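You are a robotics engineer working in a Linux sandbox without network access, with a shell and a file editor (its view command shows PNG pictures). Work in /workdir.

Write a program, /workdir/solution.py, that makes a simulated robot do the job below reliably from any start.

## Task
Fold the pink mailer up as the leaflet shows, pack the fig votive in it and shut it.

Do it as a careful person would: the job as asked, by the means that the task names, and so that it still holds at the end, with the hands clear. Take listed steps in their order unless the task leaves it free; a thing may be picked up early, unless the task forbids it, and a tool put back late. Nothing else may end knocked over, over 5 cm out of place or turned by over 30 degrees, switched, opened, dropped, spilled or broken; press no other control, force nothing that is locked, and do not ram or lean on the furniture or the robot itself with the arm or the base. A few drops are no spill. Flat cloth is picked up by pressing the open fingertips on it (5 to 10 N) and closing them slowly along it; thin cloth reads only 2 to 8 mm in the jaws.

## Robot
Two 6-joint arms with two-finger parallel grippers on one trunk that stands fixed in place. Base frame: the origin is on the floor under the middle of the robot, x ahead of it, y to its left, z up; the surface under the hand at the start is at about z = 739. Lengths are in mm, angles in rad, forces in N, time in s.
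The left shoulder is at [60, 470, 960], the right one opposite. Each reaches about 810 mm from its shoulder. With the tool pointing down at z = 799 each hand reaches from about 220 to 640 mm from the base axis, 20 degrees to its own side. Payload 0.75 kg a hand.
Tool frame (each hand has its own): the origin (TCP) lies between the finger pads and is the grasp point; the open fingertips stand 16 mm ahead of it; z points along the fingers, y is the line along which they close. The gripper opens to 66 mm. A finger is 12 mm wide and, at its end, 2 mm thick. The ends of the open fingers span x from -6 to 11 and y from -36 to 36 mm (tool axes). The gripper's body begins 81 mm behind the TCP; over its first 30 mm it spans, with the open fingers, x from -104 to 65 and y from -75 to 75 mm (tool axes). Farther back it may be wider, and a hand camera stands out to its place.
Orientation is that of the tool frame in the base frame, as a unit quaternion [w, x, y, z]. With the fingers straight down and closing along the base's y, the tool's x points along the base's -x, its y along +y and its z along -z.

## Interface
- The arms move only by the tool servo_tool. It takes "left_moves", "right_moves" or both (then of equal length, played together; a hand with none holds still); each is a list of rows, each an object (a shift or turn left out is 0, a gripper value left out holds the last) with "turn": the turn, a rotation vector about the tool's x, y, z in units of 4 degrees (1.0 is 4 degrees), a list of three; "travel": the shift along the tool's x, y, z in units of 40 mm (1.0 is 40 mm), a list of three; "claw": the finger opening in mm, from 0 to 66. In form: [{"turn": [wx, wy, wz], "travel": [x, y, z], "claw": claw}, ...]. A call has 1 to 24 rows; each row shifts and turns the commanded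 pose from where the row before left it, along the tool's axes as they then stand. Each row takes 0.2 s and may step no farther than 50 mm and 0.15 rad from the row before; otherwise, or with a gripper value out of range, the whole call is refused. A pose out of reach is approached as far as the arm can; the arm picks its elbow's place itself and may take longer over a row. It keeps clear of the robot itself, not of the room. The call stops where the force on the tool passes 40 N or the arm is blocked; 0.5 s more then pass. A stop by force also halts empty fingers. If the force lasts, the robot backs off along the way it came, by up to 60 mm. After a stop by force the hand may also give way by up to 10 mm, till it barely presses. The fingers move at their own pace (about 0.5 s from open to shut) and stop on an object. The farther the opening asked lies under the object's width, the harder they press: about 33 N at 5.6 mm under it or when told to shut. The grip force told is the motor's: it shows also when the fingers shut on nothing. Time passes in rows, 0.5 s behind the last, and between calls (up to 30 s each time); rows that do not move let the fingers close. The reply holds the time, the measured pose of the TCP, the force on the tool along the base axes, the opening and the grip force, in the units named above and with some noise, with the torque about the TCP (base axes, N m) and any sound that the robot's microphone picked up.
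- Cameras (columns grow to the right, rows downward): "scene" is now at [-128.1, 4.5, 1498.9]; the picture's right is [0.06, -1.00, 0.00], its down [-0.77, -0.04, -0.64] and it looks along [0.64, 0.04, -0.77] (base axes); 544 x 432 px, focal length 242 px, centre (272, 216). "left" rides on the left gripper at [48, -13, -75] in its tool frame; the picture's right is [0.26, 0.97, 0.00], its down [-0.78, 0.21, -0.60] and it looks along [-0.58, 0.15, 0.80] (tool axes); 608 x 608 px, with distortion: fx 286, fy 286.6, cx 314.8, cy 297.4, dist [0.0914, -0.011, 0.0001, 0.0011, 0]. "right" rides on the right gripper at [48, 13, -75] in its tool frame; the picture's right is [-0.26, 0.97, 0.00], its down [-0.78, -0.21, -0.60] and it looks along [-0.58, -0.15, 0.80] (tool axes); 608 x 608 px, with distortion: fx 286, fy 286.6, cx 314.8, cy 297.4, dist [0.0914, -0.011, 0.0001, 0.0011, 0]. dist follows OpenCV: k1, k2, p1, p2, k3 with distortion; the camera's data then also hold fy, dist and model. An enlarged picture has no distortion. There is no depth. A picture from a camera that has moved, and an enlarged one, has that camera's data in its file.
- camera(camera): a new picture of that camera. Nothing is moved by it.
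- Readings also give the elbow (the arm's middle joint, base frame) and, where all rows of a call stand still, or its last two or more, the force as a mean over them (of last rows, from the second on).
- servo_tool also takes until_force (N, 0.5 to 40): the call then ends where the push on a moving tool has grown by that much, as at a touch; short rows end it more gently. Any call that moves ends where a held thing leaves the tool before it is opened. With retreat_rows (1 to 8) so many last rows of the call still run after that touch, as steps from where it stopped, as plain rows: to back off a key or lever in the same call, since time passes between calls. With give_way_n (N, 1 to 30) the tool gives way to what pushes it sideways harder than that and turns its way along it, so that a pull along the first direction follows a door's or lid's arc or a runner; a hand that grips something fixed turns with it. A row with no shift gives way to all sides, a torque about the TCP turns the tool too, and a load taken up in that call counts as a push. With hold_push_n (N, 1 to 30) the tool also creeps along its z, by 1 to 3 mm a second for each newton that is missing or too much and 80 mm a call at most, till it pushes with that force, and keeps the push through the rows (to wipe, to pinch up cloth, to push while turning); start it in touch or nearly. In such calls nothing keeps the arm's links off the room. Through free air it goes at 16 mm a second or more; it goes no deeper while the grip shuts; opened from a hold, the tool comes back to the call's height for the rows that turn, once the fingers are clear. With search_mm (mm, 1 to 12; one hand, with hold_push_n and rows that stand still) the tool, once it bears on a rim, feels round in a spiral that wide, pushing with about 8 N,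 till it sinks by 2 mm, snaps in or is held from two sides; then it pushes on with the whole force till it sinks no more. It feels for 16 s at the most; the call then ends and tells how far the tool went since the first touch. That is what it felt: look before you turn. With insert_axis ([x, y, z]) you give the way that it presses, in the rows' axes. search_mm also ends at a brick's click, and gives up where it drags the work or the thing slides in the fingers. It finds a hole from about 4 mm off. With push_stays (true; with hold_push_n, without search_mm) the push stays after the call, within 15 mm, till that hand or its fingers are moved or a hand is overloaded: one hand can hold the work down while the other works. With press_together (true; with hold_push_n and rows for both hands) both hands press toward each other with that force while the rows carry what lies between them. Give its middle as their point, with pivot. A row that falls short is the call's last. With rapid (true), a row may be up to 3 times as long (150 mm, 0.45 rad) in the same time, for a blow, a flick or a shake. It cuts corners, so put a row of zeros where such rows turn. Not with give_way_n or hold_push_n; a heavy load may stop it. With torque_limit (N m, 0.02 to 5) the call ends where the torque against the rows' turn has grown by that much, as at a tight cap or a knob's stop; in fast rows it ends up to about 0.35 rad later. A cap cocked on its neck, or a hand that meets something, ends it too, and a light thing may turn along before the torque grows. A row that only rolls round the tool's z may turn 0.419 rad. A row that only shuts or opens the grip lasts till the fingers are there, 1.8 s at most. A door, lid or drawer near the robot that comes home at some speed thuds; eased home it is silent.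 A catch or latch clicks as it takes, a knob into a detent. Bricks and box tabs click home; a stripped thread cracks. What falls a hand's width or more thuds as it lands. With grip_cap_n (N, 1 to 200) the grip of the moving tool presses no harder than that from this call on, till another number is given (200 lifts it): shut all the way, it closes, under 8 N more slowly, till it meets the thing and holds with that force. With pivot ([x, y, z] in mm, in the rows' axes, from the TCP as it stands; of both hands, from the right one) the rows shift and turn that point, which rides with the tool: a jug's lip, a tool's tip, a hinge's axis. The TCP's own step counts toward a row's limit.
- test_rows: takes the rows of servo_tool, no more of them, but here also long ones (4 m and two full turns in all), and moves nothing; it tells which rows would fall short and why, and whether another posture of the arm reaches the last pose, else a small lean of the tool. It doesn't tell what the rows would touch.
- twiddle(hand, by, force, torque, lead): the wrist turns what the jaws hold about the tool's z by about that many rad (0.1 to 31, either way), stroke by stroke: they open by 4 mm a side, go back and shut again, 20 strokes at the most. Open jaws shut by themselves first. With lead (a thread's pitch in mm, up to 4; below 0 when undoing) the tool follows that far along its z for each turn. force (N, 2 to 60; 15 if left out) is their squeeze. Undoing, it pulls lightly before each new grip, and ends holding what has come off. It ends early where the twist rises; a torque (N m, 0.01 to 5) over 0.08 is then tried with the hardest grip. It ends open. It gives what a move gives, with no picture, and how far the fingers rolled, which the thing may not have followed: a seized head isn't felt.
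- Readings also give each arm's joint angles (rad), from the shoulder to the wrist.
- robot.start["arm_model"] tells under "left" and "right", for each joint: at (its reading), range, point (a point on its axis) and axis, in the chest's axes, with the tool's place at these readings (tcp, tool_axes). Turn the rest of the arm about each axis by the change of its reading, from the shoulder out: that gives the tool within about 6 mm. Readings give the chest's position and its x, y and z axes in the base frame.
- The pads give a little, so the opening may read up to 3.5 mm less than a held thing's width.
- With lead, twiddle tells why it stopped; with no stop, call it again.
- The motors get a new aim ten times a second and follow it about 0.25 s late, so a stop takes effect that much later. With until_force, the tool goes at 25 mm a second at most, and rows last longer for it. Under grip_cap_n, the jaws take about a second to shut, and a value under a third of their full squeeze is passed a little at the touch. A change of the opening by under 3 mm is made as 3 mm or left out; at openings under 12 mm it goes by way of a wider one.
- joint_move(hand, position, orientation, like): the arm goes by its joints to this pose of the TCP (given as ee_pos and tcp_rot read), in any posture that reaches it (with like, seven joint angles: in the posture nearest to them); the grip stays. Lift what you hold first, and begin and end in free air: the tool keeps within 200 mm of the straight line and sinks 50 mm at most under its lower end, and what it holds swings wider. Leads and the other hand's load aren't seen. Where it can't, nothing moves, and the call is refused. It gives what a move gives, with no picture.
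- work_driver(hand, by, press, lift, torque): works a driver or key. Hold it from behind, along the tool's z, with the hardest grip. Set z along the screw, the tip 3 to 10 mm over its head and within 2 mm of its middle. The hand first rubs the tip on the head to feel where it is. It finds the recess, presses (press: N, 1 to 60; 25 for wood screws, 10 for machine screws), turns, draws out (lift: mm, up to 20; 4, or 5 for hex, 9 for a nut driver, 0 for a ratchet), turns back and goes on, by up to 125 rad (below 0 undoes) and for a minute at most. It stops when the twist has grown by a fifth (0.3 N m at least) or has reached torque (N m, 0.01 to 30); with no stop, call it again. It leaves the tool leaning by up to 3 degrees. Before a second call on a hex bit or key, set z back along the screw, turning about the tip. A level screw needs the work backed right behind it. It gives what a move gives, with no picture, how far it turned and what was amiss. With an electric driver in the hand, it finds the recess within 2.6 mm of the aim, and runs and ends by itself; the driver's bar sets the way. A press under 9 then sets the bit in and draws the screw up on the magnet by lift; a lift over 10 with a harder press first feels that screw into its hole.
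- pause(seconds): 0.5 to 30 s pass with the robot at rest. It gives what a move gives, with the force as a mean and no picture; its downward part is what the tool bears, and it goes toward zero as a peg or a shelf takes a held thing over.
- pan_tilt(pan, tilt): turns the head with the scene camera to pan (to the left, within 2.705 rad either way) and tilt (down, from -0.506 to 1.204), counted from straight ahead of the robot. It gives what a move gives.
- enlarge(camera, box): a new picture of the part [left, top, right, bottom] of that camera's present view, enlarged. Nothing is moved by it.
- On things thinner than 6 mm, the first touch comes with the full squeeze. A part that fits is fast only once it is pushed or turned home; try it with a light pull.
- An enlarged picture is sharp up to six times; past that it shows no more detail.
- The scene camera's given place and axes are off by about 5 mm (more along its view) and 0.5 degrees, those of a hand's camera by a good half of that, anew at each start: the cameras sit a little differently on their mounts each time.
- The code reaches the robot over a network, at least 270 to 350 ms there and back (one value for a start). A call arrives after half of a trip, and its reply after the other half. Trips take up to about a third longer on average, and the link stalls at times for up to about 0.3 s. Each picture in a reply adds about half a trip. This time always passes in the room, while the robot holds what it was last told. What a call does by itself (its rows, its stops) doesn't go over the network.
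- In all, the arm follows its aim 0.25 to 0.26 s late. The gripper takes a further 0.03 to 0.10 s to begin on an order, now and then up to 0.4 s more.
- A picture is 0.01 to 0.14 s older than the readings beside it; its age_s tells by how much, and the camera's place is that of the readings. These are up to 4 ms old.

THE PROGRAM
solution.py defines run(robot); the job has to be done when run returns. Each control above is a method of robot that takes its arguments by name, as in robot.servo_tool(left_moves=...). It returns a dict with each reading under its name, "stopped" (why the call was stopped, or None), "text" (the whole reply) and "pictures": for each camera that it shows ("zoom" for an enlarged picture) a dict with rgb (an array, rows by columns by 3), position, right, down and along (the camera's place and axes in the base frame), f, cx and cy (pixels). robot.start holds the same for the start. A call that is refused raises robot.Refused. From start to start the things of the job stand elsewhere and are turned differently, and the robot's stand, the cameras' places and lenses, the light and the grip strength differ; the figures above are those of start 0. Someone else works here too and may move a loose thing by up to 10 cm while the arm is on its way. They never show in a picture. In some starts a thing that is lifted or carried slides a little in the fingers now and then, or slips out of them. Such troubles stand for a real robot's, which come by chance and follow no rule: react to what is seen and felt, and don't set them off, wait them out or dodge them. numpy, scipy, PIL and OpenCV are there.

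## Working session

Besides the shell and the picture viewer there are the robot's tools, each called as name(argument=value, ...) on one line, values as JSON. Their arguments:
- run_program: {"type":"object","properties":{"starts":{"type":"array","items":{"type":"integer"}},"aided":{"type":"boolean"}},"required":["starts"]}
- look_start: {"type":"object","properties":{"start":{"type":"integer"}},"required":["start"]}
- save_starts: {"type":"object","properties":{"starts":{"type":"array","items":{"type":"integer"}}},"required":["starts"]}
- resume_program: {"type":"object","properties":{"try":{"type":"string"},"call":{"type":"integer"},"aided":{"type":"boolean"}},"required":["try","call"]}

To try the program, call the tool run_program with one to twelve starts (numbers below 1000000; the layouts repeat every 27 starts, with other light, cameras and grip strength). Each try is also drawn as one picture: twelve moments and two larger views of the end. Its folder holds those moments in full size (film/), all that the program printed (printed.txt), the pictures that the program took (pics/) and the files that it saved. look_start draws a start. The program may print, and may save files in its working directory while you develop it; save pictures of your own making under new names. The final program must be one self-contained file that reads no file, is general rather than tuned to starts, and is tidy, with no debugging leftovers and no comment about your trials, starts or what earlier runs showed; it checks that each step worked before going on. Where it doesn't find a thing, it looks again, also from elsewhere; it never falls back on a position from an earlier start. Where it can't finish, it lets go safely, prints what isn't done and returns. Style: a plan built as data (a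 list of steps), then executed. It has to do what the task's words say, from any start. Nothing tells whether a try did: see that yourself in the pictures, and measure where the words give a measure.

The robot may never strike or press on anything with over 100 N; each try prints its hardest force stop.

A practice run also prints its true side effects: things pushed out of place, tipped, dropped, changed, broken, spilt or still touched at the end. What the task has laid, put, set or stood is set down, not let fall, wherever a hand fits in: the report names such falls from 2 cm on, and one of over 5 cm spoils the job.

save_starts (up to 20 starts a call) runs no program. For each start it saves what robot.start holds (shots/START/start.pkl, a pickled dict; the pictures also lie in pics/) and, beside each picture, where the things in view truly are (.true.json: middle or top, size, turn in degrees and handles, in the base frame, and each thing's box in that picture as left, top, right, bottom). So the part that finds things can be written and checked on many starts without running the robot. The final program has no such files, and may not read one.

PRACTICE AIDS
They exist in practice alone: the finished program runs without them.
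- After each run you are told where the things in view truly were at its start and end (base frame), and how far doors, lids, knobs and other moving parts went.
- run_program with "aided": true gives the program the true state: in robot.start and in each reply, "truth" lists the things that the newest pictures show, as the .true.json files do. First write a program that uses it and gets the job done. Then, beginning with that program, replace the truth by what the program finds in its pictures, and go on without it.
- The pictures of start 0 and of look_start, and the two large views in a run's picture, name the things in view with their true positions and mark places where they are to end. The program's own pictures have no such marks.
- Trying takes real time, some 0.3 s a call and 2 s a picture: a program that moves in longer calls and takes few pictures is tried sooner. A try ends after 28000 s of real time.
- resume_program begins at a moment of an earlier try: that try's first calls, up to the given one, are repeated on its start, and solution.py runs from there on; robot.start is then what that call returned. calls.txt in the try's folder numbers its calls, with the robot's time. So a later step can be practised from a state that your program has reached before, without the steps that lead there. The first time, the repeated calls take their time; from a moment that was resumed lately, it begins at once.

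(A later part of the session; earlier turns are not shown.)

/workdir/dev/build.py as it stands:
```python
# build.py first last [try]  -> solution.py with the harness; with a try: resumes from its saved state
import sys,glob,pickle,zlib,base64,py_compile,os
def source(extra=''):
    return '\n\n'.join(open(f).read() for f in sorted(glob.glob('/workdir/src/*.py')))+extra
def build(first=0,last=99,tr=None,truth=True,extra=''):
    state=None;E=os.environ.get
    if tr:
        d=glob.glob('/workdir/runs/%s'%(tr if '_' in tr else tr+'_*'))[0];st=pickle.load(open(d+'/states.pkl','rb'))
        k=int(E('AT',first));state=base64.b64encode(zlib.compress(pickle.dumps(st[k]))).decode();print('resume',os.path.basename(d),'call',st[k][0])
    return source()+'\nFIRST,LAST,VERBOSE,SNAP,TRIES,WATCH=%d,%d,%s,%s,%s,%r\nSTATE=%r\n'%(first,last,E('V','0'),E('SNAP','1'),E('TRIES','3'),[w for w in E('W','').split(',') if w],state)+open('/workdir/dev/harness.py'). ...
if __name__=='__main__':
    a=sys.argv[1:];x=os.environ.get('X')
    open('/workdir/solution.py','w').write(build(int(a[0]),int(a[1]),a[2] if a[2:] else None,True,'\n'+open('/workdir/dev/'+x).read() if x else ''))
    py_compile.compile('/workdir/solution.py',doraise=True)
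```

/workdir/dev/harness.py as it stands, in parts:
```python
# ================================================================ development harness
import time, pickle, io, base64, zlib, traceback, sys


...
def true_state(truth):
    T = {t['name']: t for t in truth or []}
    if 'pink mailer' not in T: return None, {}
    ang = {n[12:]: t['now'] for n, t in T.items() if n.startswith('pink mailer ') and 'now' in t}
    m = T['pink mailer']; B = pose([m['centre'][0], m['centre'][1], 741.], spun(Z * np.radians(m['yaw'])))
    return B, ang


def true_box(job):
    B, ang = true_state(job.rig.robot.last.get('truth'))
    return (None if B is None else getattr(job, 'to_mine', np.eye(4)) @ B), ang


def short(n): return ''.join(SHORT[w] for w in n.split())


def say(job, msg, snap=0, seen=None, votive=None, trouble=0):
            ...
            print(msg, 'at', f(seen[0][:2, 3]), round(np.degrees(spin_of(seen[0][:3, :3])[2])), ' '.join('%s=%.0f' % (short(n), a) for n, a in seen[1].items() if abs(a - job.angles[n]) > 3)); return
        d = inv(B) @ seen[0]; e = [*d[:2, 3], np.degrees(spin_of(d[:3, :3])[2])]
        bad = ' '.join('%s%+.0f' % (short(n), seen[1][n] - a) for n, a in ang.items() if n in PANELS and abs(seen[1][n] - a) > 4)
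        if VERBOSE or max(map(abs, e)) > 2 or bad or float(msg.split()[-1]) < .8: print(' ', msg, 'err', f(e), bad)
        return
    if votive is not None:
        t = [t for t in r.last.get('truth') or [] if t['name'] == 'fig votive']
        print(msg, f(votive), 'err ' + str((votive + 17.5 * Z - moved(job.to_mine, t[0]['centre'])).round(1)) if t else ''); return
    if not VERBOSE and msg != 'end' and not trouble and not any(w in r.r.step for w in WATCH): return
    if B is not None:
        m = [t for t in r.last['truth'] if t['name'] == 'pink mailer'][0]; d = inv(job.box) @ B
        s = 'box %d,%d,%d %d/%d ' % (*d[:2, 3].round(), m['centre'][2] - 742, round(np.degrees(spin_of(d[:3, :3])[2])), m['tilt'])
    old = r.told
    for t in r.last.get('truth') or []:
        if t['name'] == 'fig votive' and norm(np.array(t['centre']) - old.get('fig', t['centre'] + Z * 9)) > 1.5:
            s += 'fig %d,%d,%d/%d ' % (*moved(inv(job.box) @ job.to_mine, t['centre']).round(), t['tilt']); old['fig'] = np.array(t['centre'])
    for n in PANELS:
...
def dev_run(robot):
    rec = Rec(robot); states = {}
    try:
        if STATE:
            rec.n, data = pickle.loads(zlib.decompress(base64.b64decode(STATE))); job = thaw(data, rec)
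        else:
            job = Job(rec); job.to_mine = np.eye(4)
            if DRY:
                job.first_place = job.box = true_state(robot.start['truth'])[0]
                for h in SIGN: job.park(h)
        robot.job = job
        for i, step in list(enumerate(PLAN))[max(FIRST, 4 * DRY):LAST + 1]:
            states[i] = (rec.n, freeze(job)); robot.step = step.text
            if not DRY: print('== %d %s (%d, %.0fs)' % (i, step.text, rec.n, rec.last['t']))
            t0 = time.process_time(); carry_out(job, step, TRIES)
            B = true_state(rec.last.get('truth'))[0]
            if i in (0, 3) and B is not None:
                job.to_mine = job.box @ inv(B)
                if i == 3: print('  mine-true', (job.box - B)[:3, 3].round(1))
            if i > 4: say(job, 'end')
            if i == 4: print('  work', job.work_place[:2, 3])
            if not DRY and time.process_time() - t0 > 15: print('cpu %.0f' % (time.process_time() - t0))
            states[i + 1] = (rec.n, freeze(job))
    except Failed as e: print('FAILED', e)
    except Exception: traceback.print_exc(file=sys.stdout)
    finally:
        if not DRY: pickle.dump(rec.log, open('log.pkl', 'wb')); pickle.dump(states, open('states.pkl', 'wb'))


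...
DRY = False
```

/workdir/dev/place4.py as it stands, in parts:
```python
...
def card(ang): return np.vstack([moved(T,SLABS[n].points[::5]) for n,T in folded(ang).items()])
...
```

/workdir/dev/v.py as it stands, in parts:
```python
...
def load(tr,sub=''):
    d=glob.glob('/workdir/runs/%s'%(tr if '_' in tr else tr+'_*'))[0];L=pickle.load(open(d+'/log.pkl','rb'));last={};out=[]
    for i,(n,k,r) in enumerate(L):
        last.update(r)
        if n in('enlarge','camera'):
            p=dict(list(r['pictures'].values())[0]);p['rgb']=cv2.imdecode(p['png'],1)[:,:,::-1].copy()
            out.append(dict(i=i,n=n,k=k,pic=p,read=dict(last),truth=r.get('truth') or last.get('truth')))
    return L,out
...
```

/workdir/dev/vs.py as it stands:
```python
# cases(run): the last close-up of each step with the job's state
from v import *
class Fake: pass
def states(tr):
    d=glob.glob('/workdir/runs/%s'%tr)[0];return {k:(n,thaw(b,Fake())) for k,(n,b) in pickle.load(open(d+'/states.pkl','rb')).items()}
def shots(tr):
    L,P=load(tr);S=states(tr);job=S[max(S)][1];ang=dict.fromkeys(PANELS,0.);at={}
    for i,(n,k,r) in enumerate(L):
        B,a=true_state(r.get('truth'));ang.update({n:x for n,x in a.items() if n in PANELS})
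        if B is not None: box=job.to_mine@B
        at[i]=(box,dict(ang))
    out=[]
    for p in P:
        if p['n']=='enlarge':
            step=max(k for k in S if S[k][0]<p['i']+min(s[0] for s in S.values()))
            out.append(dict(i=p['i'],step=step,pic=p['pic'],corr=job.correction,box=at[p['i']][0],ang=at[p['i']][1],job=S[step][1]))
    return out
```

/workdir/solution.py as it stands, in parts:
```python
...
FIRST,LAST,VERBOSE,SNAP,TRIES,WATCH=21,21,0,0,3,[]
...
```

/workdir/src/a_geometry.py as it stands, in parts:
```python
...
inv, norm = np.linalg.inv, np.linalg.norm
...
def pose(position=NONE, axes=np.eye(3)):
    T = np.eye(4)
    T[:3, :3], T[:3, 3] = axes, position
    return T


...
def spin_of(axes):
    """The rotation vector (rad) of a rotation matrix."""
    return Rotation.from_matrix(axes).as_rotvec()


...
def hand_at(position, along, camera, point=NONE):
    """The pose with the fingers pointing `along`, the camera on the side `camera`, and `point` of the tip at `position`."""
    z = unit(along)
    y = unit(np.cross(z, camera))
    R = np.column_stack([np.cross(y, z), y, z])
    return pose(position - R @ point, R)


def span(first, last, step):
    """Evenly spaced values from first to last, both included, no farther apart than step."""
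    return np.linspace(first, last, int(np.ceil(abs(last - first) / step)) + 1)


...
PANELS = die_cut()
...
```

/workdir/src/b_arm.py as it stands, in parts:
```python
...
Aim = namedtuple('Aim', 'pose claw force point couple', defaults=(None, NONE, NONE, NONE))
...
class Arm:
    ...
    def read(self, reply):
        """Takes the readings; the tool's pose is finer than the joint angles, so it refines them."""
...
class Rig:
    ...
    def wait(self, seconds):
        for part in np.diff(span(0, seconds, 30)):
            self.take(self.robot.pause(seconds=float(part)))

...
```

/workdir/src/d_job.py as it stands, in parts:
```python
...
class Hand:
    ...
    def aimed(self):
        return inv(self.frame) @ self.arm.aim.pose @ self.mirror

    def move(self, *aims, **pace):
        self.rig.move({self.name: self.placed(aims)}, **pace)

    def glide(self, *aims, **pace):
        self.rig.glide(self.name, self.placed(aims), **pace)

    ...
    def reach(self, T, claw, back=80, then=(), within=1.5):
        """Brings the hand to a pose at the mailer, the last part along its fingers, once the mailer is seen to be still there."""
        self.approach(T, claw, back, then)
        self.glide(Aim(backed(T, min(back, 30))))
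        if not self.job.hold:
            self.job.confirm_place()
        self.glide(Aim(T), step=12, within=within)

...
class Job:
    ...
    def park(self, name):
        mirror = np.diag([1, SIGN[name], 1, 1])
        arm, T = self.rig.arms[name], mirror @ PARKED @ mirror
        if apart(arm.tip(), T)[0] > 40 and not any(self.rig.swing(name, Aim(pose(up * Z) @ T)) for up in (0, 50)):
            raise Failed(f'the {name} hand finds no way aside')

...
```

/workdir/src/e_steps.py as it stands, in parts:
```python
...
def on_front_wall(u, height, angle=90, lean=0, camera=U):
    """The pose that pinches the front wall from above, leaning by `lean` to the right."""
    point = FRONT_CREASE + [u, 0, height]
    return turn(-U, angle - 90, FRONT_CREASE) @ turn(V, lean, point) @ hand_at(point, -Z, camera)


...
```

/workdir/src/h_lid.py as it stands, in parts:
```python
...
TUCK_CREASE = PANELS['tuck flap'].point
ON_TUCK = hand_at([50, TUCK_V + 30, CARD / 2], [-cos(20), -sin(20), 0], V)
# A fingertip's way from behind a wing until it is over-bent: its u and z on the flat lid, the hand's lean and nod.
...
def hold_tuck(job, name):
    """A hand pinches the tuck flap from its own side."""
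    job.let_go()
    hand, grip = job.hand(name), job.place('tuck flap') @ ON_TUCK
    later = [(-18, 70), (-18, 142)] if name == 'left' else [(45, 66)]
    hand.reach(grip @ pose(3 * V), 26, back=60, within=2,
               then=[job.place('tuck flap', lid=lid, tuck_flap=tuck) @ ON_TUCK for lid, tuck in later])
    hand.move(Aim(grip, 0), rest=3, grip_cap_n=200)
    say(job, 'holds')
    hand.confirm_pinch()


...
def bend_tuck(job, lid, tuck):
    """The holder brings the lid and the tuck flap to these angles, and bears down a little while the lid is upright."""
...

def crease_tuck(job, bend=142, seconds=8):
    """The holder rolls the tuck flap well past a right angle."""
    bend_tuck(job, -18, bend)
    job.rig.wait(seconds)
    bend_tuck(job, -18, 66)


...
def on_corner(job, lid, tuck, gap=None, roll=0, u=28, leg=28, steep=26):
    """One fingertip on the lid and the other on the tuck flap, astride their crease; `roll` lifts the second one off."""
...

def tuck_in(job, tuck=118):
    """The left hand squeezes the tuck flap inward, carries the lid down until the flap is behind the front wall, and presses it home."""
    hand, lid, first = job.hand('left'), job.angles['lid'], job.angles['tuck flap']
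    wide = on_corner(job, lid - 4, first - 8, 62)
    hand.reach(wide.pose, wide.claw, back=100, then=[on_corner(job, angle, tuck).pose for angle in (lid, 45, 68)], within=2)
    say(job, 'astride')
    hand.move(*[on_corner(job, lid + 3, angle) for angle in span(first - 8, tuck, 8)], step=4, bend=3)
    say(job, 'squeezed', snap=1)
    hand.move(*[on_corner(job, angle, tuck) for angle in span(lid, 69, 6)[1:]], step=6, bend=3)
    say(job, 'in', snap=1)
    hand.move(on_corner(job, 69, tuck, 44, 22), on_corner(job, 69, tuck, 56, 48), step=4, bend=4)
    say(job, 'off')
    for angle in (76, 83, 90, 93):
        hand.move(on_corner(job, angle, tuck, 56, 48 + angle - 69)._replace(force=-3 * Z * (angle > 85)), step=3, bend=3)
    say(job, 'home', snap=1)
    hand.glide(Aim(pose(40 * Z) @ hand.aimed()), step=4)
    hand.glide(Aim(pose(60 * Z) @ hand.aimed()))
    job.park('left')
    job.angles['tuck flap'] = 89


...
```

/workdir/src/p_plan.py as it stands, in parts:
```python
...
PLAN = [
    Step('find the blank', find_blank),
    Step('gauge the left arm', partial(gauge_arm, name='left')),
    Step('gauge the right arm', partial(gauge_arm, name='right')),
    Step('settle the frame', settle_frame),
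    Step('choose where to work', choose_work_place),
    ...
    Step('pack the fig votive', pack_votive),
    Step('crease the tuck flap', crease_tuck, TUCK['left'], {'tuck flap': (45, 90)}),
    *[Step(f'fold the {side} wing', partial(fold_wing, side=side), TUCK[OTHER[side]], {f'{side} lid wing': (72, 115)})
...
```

resume_program(try="067_start8", call=468, aided=true)

```text
start 8: the program ran to its end; ended at 1276 s after 75 calls; force stops 0; side effects: none; picture: runs/069_start8/film.png
truly, at the start (base frame, mm): pink mailer middle [428.0, 88.0, 742.0], turned -45.0 degrees; fig votive middle [648.0, -89.0, 768.0], turned -37.0 degrees; pink mailer inside top [431.0, 91.0, 744.0], turned -45.0 degrees; pink mailer left wall top middle [321.0, 195.0, 742.0], turned to -0.0 degrees (shut 90.0, open 0.0); pink mailer left outer wall middle [344.0, 172.0, 742.0], turned to -0.0 degrees (shut 90.0, open 0.0); pink mailer left inner wall middle [298.0, 218.0, 742.0], turned to -0.0 degrees (shut 90.0, open 0.0); pink mailer left back ear middle [410.0, 226.0, 743.0], turned to -0.0 degrees (shut 90.0, open 0.0); pink mailer left front ear middle [290.0, 106.0, 742.0], turned to 0.0 degrees (shut 90.0, open 0.0); pink mailer left lid wing middle [479.0, 279.0, 743.0], turned to 0.0 degrees (shut 90.0, open 0.0); pink mailer back wall middle [489.0, 149.0, 743.0], turned to 0.2 degrees (shut 90.0, open 0.0); grey silicone mat middle [517.0, 160.0, 741.0], turned -135.0 degrees; pink mailer front wall middle [367.0, 28.0, 742.0], turned to 0.0 degrees (shut 90.0, open 0.0); pink mailer lid middle [548.0, 209.0, 743.0], turned to 0.1 degrees (shut 90.0, open 0.0); pink mailer tuck flap middle [605.0, 266.0, 744.0], turned to -0.0 degrees (shut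 90.0, open 0.0); pink mailer right back ear middle [565.0, 71.0, 743.0], turned to -0.0 degrees (shut 90.0, open 0.0); pink mailer right outer wall middle [511.0, 5.0, 742.0], turned to -0.0 degrees (shut 90.0, open 0.0)
truly, at the end (base frame, mm): pink mailer middle [355.0, 84.0, 742.0], turned -86.0 degrees; fig votive middle [366.0, 60.0, 761.0], turned -65.0 degrees; pink mailer inside top [359.0, 85.0, 744.0], turned -86.0 degrees; pink mailer left wall top middle [349.0, 169.0, 801.0], turned to 88.8 degrees (shut 90.0, open 0.0); pink mailer left outer wall middle [349.0, 173.0, 772.0], turned to 89.5 degrees (shut 90.0, open 0.0); cling film box middle [467.0, 672.0, 930.0], turned -135.0 degrees; pink mailer left inner wall middle [349.0, 166.0, 772.0], turned to 90.5 degrees (shut 90.0, open 0.0); pink mailer left lid wing middle [350.0, 159.0, 778.0], turned to 96.6 degrees (shut 90.0, open 0.0); pink mailer left front ear middle [317.0, 167.0, 771.0], turned to 89.5 degrees (shut 90.0, open 0.0); baking paper roll middle [512.0, 646.0, 886.0], turned -135.0 degrees; pink mailer lid middle [356.0, 84.0, 799.0], turned to 91.0 degrees (shut 90.0, open 0.0); pink mailer tuck flap middle [301.0, 81.0, 771.0], turned to 88.6 degrees (shut 90.0, open 0.0); pink mailer back wall middle [411.0, 88.0, 772.0], turned to 91.0 degrees (shut 90.0, open 0.0); pink mailer front wall middle [298.0, 81.0, 771.0], turned to 89.4 degrees (shut 90.0, open 0.0); grey woven basket middle [533.0, 684.0, 858.0], turned -135.0 degrees; grey silicone mat middle [517.0, 160.0, 741.0], turned -135.0 degrees
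truly, parts that move: pink mailer left wall top turns from 90 (shut) to 0 (open) degrees: -0 at the start, -0 to 88.9 on the way, 88.8 at the end; pink mailer left outer wall turns from 90 (shut) to 0 (open) degrees: -0 at the start, -0 to 90.5 on the way, 89.5 at the end; pink mailer left inner wall turns from 90 (shut) to 0 (open) degrees: -0 at the start, -0 to 96.8 on the way, 90.5 at the end; pink mailer left back ear turns from 90 (shut) to 0 (open) degrees: -0 at the start, -0 to -0 on the way, -0 at the end; pink mailer left front ear turns from 90 (shut) to 0 (open) degrees: 0 at the start, 0 to 90.1 on the way, 89.5 at the end; pink mailer left lid wing turns from 90 (shut) to 0 (open) degrees: 0 at the start, 0 to 97.7 on the way, 96.6 at the end; pink mailer back wall turns from 90 (shut) to 0 (open) degrees: 0.2 at the start, 0.2 to 91.3 on the way, 91 at the end; pink mailer front wall turns from 90 (shut) to 0 (open) degrees: 0 at the start, 0 to 89.5 on the way, 89.4 at the end
: 88.7, 'f': 89.1, 'b': 91.3, 'Llidw': 96.6, 'Rlidw': 96.0} [ 27. -53. 105.] [ 4. -4. -6.]
  seen 261 0.96 err 0,1,0 Lt-6 Li+6
 down {'lid': 91.5, 'tuck': 88.0, 'f': 89.3, 'b': 91.0, 'Llidw': 96.6, 'Rlidw': 96.0} [-14. -47.  60.] [-1.  6. 20.]
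  4 {'lid': 88.7, 'tuck': 90.8, 'f': 89.3, 'b': 90.9, 'Llidw': 96.6, 'Rlidw': 96.0} [-20. -44.  65.] [ 1. -1. -4.]
  8 {'lid': 87.1, 'tuck': 92.4, 'f': 89.3, 'b': 90.9, 'Llidw': 96.6, 'Rlidw': 96.0} [-20. -44.  68.] [-0.  1. -5.]
  12 {'lid': 84.8, 'tuck': 94.4, 'f': 89.3, 'b': 90.9, 'Llidw': 96.6, 'Rlidw': 96.0} [-22. -42.  74.] [ 2. -2. -5.]
  16 {'lid': 84.8, 'tuck': 94.4, 'f': 89.3, 'b': 90.9, 'Llidw': 96.6, 'Rlidw': 96.0} [-21. -42.  79.] [ 2. -1. -5.]
  24 {'lid': 84.8, 'tuck': 94.4, 'f': 89.3, 'b': 90.9, 'Llidw': 96.6, 'Rlidw': 96.0} [-20. -43.  85.] [-0.  0. -5.]
press 1 0 {'lid': 84.8, 'tuck': 94.4, 'f': 89.3, 'b': 90.9, 'Llidw': 96.6, 'Rlidw': 96.0} [-20. -44. 129.] [-1.  0. -6.]
  seen 282 0.96 err 0,1,1 Lt-6 Li+6 tuck-5
 down {'lid': 91.2, 'tuck': 88.4, 'f': 89.4, 'b': 91.0, 'Llidw': 96.6, 'Rlidw': 96.0} [ 24. -53.  69.] [-8.  4. 14.]
corner 4 0 {'lid': 78.8, 'tuck': 98.7, 'f': 89.4, 'b': 91.0, 'Llidw': 96.6, 'Rlidw': 96.0} [ 25. -54. 106.] [ 5. -3. -7.]
  seen 245 0.98 err 0,1,0 Lt-7 tuck-10 lid+10 Li+6
 down {'lid': 91.2, 'tuck': 88.3, 'f': 89.4, 'b': 91.0, 'Llidw': 96.6, 'Rlidw': 96.0} [ 21. -51.  69.] [-1.  1. 12.]
corner 1 50 {'lid': 91.2, 'tuck': 88.4, 'f': 89.4, 'b': 91.0, 'Llidw': 96.6, 'Rlidw': 96.0} [ 25. -55. 104.] [ 5. -4. -6.]
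  seen 249 0.97 err 1,1,0 Lt-7 Li+6
 down {'lid': 91.5, 'tuck': 88.1, 'f': 89.4, 'b': 91.0, 'Llidw': 96.6, 'Rlidw': 96.0} [ 51. -44.  60.] [-0. -1. 10.]
  4 {'lid': 91.0, 'tuck': 88.6, 'f': 89.4, 'b': 91.0, 'Llidw': 96.6, 'Rlidw': 96.0} [ 50. -42.  66.] [-1.  0. -6.]
  8 {'lid': 91.0, 'tuck': 88.6, 'f': 89.4, 'b': 91.0, 'Llidw': 96.6, 'Rlidw': 96.0} [ 50. -40.  71.] [ 1. -1. -5.]
  12 {'lid': 91.0, 'tuck': 88.6, 'f': 89.4, 'b': 91.0, 'Llidw': 96.6, 'Rlidw': 96.0} [ 51. -41.  73.] [ 1. -0. -6.]
  16 {'lid': 91.0, 'tuck': 88.6, 'f': 89.4, 'b': 91.0, 'Llidw': 96.6, 'Rlidw': 96.0} [ 51. -41.  77.] [ 0. -1. -5.]
  24 {'lid': 91.0, 'tuck': 88.6, 'f': 89.4, 'b': 91.0, 'Llidw': 96.6, 'Rlidw': 96.0} [ 51. -41.  85.] [-2.  1. -6.]
press 1 0 {'lid': 91.0, 'tuck': 88.6, 'f': 89.4, 'b': 91.0, 'Llidw': 96.6, 'Rlidw': 96.0} [ 50. -42. 131.] [-1.  1. -5.]
  seen 282 0.97 err -1,1,0 Lt-7 Li+6
  end box 1,-1,0 0/0 fig 25,8,20/0 f=89 b=91 lid=91 tuck=89 Lfe=90 Llidw=97 Lo=90 Lt=89 Li=90
```

```bash
cd /workdir; python - <<'E'
s=open('src/h_lid.py').read()
a=s.index("def tuck_in(")
s=s[:a]+'''def pressing(job, lid):
    """Only the fingertip on the lid is left on the card."""
    return on_corner(job, lid, TUCKED, 56, lid - 21)._replace(force=-3 * Z * (lid > 85))


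def tuck_in(job, hand):
    """Squeezes the tuck flap inward and carries the lid down until the flap is behind the front wall."""
    lid, first = job.angles['lid'], job.angles['tuck flap']
    wide = on_corner(job, lid - 4, first - 8, 62)
    hand.reach(wide.pose, wide.claw, back=100, then=[on_corner(job, angle, TUCKED).pose for angle in (lid, 45, 68)], within=2)
    say(job, 'astride')
    hand.move(*[on_corner(job, lid + 3, angle) for angle in span(first - 8, TUCKED, 8)], step=4, bend=3)
    say(job, 'squeezed', snap=1)
    hand.move(*[on_corner(job, angle, TUCKED) for angle in span(lid, 69, 6)[1:]], step=6, bend=3)
    say(job, 'in', snap=1)
    hand.move(on_corner(job, 69, TUCKED, 44, 22), pressing(job, 69), step=4, bend=4)
    say(job, 'off')


def shut_lid(job, seconds=70):
    """The left hand tucks the lid in, and holds it down until its crease has lost most of its spring."""
    hand = job.hand('left')
    if job.angles['lid'] < 69:
        tuck_in(job, hand)
    else:
        hand.reach(pose(15 * Z) @ pressing(job, 69).pose, 56, back=60, then=[pressing(job, 93).pose])
    for lid in (76, 83, 90, 93):
        hand.move(pressing(job, lid), step=3, bend=3)
    say(job, 'home', snap=1)
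    job.rig.wait(seconds)
    for up, pace in ((18, 1), (80, 10)):
        hand.glide(Aim(pose(up * Z) @ hand.aimed()), step=pace)
    job.park('left')
    job.angles['tuck flap'] = 89
'''
s=s.replace("ON_TUCK = hand_at(","TUCK_BEND, TUCK_REST, TUCKED = 130, 62, 118            # the flap's angle when creased, at rest, and as it goes in\nON_TUCK = hand_at(")
s=s.replace("later = [(-18, 70), (-18, 142)] if name == 'left' else [(45, 66)]","later = [(-18, TUCK_REST), (-18, TUCK_BEND)] if name == 'left' else [(45, TUCK_REST)]")
s=s.replace("def crease_tuck(job, bend=142, seconds=8):","def crease_tuck(job, seconds=8):").replace("bend_tuck(job, -18, bend)","bend_tuck(job, -18, TUCK_BEND)").replace("bend_tuck(job, -18, 66)","bend_tuck(job, -18, TUCK_REST - 3)")
for a in (15,46,16): s=s.replace("bend_tuck(job, %d, 70)"%a,"bend_tuck(job, %d, TUCK_REST)"%a)
open('src/h_lid.py','w').write(s)
s=open('src/p_plan.py').read()
s=s.replace("{'tuck flap': (45, 90)}","{'tuck flap': (45, 80)}")
open('src/p_plan.py','w').write(s)
E
cat > dev/x7.py <<'E'
def shut_twice(job):
    def show(m):
        B,a=true_box(job);print(m,{short(n):a.get(n) for n in('lid','tuck flap','front wall','back wall')})
    def press(step,secs=0,u=-20,F=10):
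        hand, home = job.hand('left'), pose(14 * V) @ on_front_wall(u, 60, 90, 15, -U)
        hand.reach(pose(55 * Z) @ home, 0, back=30, then=[home])
        hand.move(Aim(home, 0, -F * Z), step=3, rest=3);job.rig.wait(secs+.5);show(' down')
        hand.glide(Aim(pose(70 * Z) @ home), step=8);show('press %s %s'%(step,secs));job.park('left')
    shut_lid(job); job.angles['lid']=91; show('first')
    press(8); shut_lid(job); show('again')
PLAN[21]=PLAN[21]._replace(action=shut_twice)
E
W=shut,crease,draw SNAP=0 X=x7.py python dev/build.py 17 21 067_start8
```

```text
resume 067_start8 call 416
```

resume_program(try="067_start8", call=416, aided=true)

```text
start 8: the program ran to its end; ended at 1211 s after 91 calls; force stops 0; side effects: none; picture: runs/070_start8/film.png
truly, at the start (base frame, mm): pink mailer middle [428.0, 88.0, 742.0], turned -45.0 degrees; fig votive middle [648.0, -89.0, 768.0], turned -37.0 degrees; pink mailer inside top [431.0, 91.0, 744.0], turned -45.0 degrees; pink mailer left wall top middle [321.0, 195.0, 742.0], turned to -0.0 degrees (shut 90.0, open 0.0); pink mailer left outer wall middle [344.0, 172.0, 742.0], turned to -0.0 degrees (shut 90.0, open 0.0); pink mailer left inner wall middle [298.0, 218.0, 742.0], turned to -0.0 degrees (shut 90.0, open 0.0); pink mailer left back ear middle [410.0, 226.0, 743.0], turned to -0.0 degrees (shut 90.0, open 0.0); pink mailer left front ear middle [290.0, 106.0, 742.0], turned to 0.0 degrees (shut 90.0, open 0.0); pink mailer left lid wing middle [479.0, 279.0, 743.0], turned to 0.0 degrees (shut 90.0, open 0.0); pink mailer back wall middle [489.0, 149.0, 743.0], turned to 0.2 degrees (shut 90.0, open 0.0); grey silicone mat middle [517.0, 160.0, 741.0],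 turned -135.0 degrees; pink mailer front wall middle [367.0, 28.0, 742.0], turned to 0.0 degrees (shut 90.0, open 0.0); pink mailer lid middle [548.0, 209.0, 743.0], turned to 0.1 degrees (shut 90.0, open 0.0); pink mailer tuck flap middle [605.0, 266.0, 744.0], turned to -0.0 degrees (shut 90.0, open 0.0); pink mailer right back ear middle [565.0, 71.0, 743.0], turned to -0.0 degrees (shut 90.0, open 0.0); pink mailer right outer wall middle [511.0, 5.0, 742.0], turned to -0.0 degrees (shut 90.0, open 0.0)
truly, at the end (base frame, mm): pink mailer middle [361.0, 83.0, 742.0], turned -87.0 degrees; pink mailer inside top [365.0, 83.0, 744.0], turned -87.0 degrees; pink mailer left wall top middle [356.0, 168.0, 801.0], turned to 87.5 degrees (shut 90.0, open 0.0); stencil wallet middle [566.0, 573.0, 904.0], turned -135.0 degrees; cling film box middle [467.0, 672.0, 930.0], turned -135.0 degrees; pink mailer left outer wall middle [356.0, 171.0, 772.0], turned to 89.5 degrees (shut 90.0, open 0.0); pink mailer left front ear middle [324.0, 166.0, 771.0], turned to 89.5 degrees (shut 90.0, open 0.0); pink mailer left inner wall middle [356.0, 164.0, 772.0], turned to 91.8 degrees (shut 90.0, open 0.0); pink mailer left lid wing middle [358.0, 157.0, 777.0], turned to 96.9 degrees (shut 90.0, open 0.0); pink mailer left back ear middle [387.0, 169.0, 770.0], turned to 89.5 degrees (shut 90.0, open 0.0); baking paper roll middle [512.0, 646.0, 886.0], turned -135.0 degrees; pink mailer lid middle [361.0, 83.0, 799.0], turned to 91.5 degrees (shut 90.0, open 0.0); pink mailer front wall middle [304.0, 80.0, 771.0], turned to 89.3 degrees (shut 90.0, open 0.0); pink mailer tuck flap middle [307.0, 80.0, 770.0], turned to 88.1 degrees (shut 90.0, open 0.0); pink mailer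 back wall middle [417.0, 86.0, 772.0], turned to 91.0 degrees (shut 90.0, open 0.0); grey woven basket middle [533.0, 684.0, 858.0], turned -135.0 degrees
truly, parts that move: pink mailer left wall top turns from 90 (shut) to 0 (open) degrees: -0 at the start, -0 to 98.1 on the way, 87.5 at the end; pink mailer left outer wall turns from 90 (shut) to 0 (open) degrees: -0 at the start, -0 to 90.5 on the way, 89.5 at the end; pink mailer left inner wall turns from 90 (shut) to 0 (open) degrees: -0 at the start, -0 to 109.7 on the way, 91.8 at the end; pink mailer left back ear turns from 90 (shut) to 0 (open) degrees: -0 at the start, -13.1 to 152.5 on the way, 89.5 at the end; pink mailer left front ear turns from 90 (shut) to 0 (open) degrees: 0 at the start, -11.1 to 154.6 on the way, 89.5 at the end; pink mailer left lid wing turns from 90 (shut) to 0 (open) degrees: 0 at the start, 0 to 166 on the way, 96.9 at the end; pink mailer back wall turns from 90 (shut) to 0 (open) degrees: 0.2 at the start, -2.1 to 142.4 on the way, 91 at the end; pink mailer front wall turns from 90 (shut) to 0 (open) degrees: 0 at the start, 0 to 141.7 on the way, 89.3 at the end
== 17 crease the tuck flap (416, 924s)
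  seen 380 0.97 err 0,1,0 Llidw-5
  holds box 0,0,0 0/0 fig 24,8,20/0 b=89 lid=-22 Lfe=90 Lbe=90 Llidw=5 Lo=90 Lt=82 Li=97 Rbe=90 Rt=81 |l -50,111,188 e0,1,-1 r0,0,0 F4,9,0 g2 
  bent box -2,2,0 -1/0 fig 23,10,20/0 f=89 lid=-16 tuck=128 Llidw=3 |l -51,64,156 e-1,2,0 r0,0,0 F-3,-4,10 g2 
  bent box -1,3,0 -1/0 lid=-18 tuck=60 Llidw=4 |l -52,74,186 e-1,1,1 r0,1,0 F0,-1,-1 g2 
  seen 341 0.97 err 0,1,0 Llidw-4
  end box 0,-1,0 0/0 
== 18 fold the right wing (426, 956s)
  seen 397 0.97 err 0,1,0 Llidw-4
  end box 0,-1,1 0/1 fig 25,7,21/1 Rlidw=97 
== 19 fold the left wing (436, 982s)
  seen 465 0.97 err 0,1,0 Llidw-4
  seen 464 0.97 err 0,1,0 Llidw-4
  end box 0,-1,0 0/0 fig 25,8,20/0 lid=-20 tuck=64 Llidw=97 Rfe=90 Ro=90 Ri=98 
== 20 draw the lid forward (456, 1026s)
  bent box 0,-1,0 0/0 b=91 lid=14 tuck=62 |r 50,-2,172 e1,2,1 r0,0,0 F-2,4,6 g2 
  bent box 1,-1,0 -1/0 lid=43 tuck=64 |r 50,-49,130 e0,2,3 r0,1,0 F5,-3,7 g2 
  bent box 1,0,2 0/2 fig 26,10,22/2 lid=18 tuck=63 |r 50,-1,171 e0,0,0 r0,0,0 F1,-3,0 g2 
  end box 1,0,0 0/0 fig 25,9,20/0 
== 21 shut the lid (467, 1051s)
  astride box 1,0,0 0/0 |l -26,18,164 e0,0,-1 r0,0,0 F-4,-7,3 g62 
  squeezed box 0,0,2 0/2 fig 26,10,22/2 lid=25 tuck=112 |l -25,11,147 e1,0,4 r0,0,0 F2,6,-1 g31 
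  in box 0,0,0 0/0 fig 26,10,20/0 lid=70 tuck=117 |l -25,-36,85 e1,-1,1 r0,0,0 F3,1,6 g31 
  off box 0,2,0 -1/0 tuck=103 |l -26,-45,101 e-1,2,1 r0,0,0 F-3,-5,5 g56 
  home box 0,2,0 -1/0 lid=91 tuck=89 Lt=88 Li=93 |l -25,-51,70 e0,1,4 r2,0,0 F-8,-6,18 g55 
first {'lid': 90.8, 'tuck': 88.8, 'f': 89.3, 'b': 91.1}
  seen 258 0.96 err 0,1,0 Lt-6 Li+5
 down {'lid': 91.5, 'tuck': 88.0, 'f': 89.3, 'b': 91.0}
press 8 0 {'lid': 91.5, 'tuck': 88.1, 'f': 89.3, 'b': 91.0}
  seen 259 0.97 err 0,0,0 Lt-6 Li+5
TROUBLE the mailer has been moved ['shut_twice:1753', 'shut_lid:1530', 'reach:679']
  TROUBLE the mailer has been moved box 3,3,0 -1/0 fig 29,11,20/0 |l -53,-45,126 e0,0,-2 r0,0,0 F-4,-5,4 g56 
  seen 282 0.98 err 0,0,0 Lt-6 Li+5
  seen 221 0.92 err 0,-1,0 Lt-6 Li+5
  end box 0,1,0 0/0
```

```bash
cd /workdir; python - <<'E'
s=open('dev/harness.py').read()
s=s.replace("import time, pickle, io, base64, zlib, traceback, sys\n",'''import time, pickle, io, base64, zlib, traceback, sys, builtins
TRACE = []


def print(*a):
    line = ' '.join(map(str, a)); TRACE.append(line)
    if not QUIET or line.startswith(('TROUBLE', 'FAILED', 'SUM')):
        builtins.print(([t for t in TRACE if t.startswith('==')] + [''])[-2][:6] * QUIET + line[:170 if QUIET else 999])
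''')
s=s.replace("        if not DRY: pickle.dump(rec.log","""        if not DRY:
            ang = {}
            for n, k, r in rec.log: ang.update(true_state(r.get('truth'))[1])
            print('SUM', ' '.join('%s=%.0f' % (short(n), ang.get(n, -1)) for n in PANELS if 'ear' not in n and n != 'floor')); open('trace.txt', 'w').write('\\n'.join(TRACE) + '\\n')
        if not DRY: pickle.dump(rec.log""")
s=s.replace("    if not VERBOSE and msg != 'end' and not trouble and","    if not VERBOSE and not QUIET and msg != 'end' and not trouble and")
open('dev/harness.py','w').write(s)
s=open('dev/build.py').read()
s=s.replace("'\\nFIRST,LAST,VERBOSE","'\\nQUIET=%s'%E('QUIET','0')+'\\nFIRST,LAST,VERBOSE")
open('dev/build.py','w').write(s)
E
cd dev; cat > vt5.py <<'E'
from vs import *
import sys
for tr in sys.argv[1:]:
    L,P=load(tr);S=states(tr);B0=true_state(L[0][2]['truth'])[0];out=[];old=np.zeros(3)
    for i,(n,k,r) in list(enumerate(L))[S[5][0]:S[7][0]]:
        B,a=true_state(r.get('truth'))
        if B is None: continue
        d=inv(B0)@B;x=np.r_[d[:2,3],np.degrees(spin_of(d[:3,:3])[2])]
        if abs(x-old).max()>1.6: out.append('%d:f%.0f %d,%d,%d'%(i,a.get('front wall',-1),*x.round()));old=x
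    print(tr,' | '.join(out))
E
python vt5.py 067_start{1,4,5,6,8,10}; cd ..; QUIET=1 SNAP=0 TRIES=4 python dev/build.py 0 99
```

```text
Traceback (most recent call last):
  File "/workdir/dev/vt5.py", line 10, in <module>
    print(tr,' | '.join(out))
    ~~~~~^^^^^^^^^^^^^^^^^^^^
  File "<string>", line 1623, in print
IndexError: list index out of range
```

```bash
cd /workdir; python - <<'E'
s=open('dev/harness.py').read()
s=s.replace("([t for t in TRACE if t.startswith('==')] + [''])[-2][:6] * QUIET","([''] + [t for t in TRACE if t.startswith('==')])[-1][:6] * QUIET").replace("999])","9999])")
open('dev/harness.py','w').write(s)
E
cd dev; python vt5.py 067_start{1,4,5,6,8,10}; cd ..; QUIET=1 SNAP=0 TRIES=4 python dev/build.py 0 99
```

```text
067_start1 128:f9 -1,2,1 | 172:f92 1,5,2 | 183:f61 0,7,2 | 187:f141 2,6,2 | 188:f90 0,6,2
067_start4 126:f4 -3,-7,1 | 127:f4 -4,-17,1 | 128:f4 -3,-3,-1 | 129:f4 -3,1,-1 | 172:f71 -4,4,-2 | 173:f79 -3,1,-1 | 175:f85 -4,-1,-2 | 176:f85 -1,4,-1 | 178:f60 0,7,-1 | 191:f139 -2,6,-2 | 194:f142 1,6,-1 | 195:f90 -2,8,-2
067_start5 127:f20 -1,2,0 | 140:f38 -3,4,-1 | 177:f93 -5,6,-1 | 191:f139 -3,7,-2
067_start6 140:f59 -1,2,0 | 142:f49 2,5,-1 | 158:f95 4,6,-2 | 160:f56 3,3,-2 | 177:f62 4,5,-1 | 189:f142 6,6,-1 | 192:f85 4,5,-1
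067_start8 126:f12 -1,2,0 | 170:f91 0,0,0 | 171:f93 1,2,0 | 182:f60 0,4,0 | 186:f142 2,5,0 | 187:f90 -1,5,0
067_start10 127:f12 -1,2,0 | 159:f55 -1,-3,0 | 174:f93 -1,0,0
```

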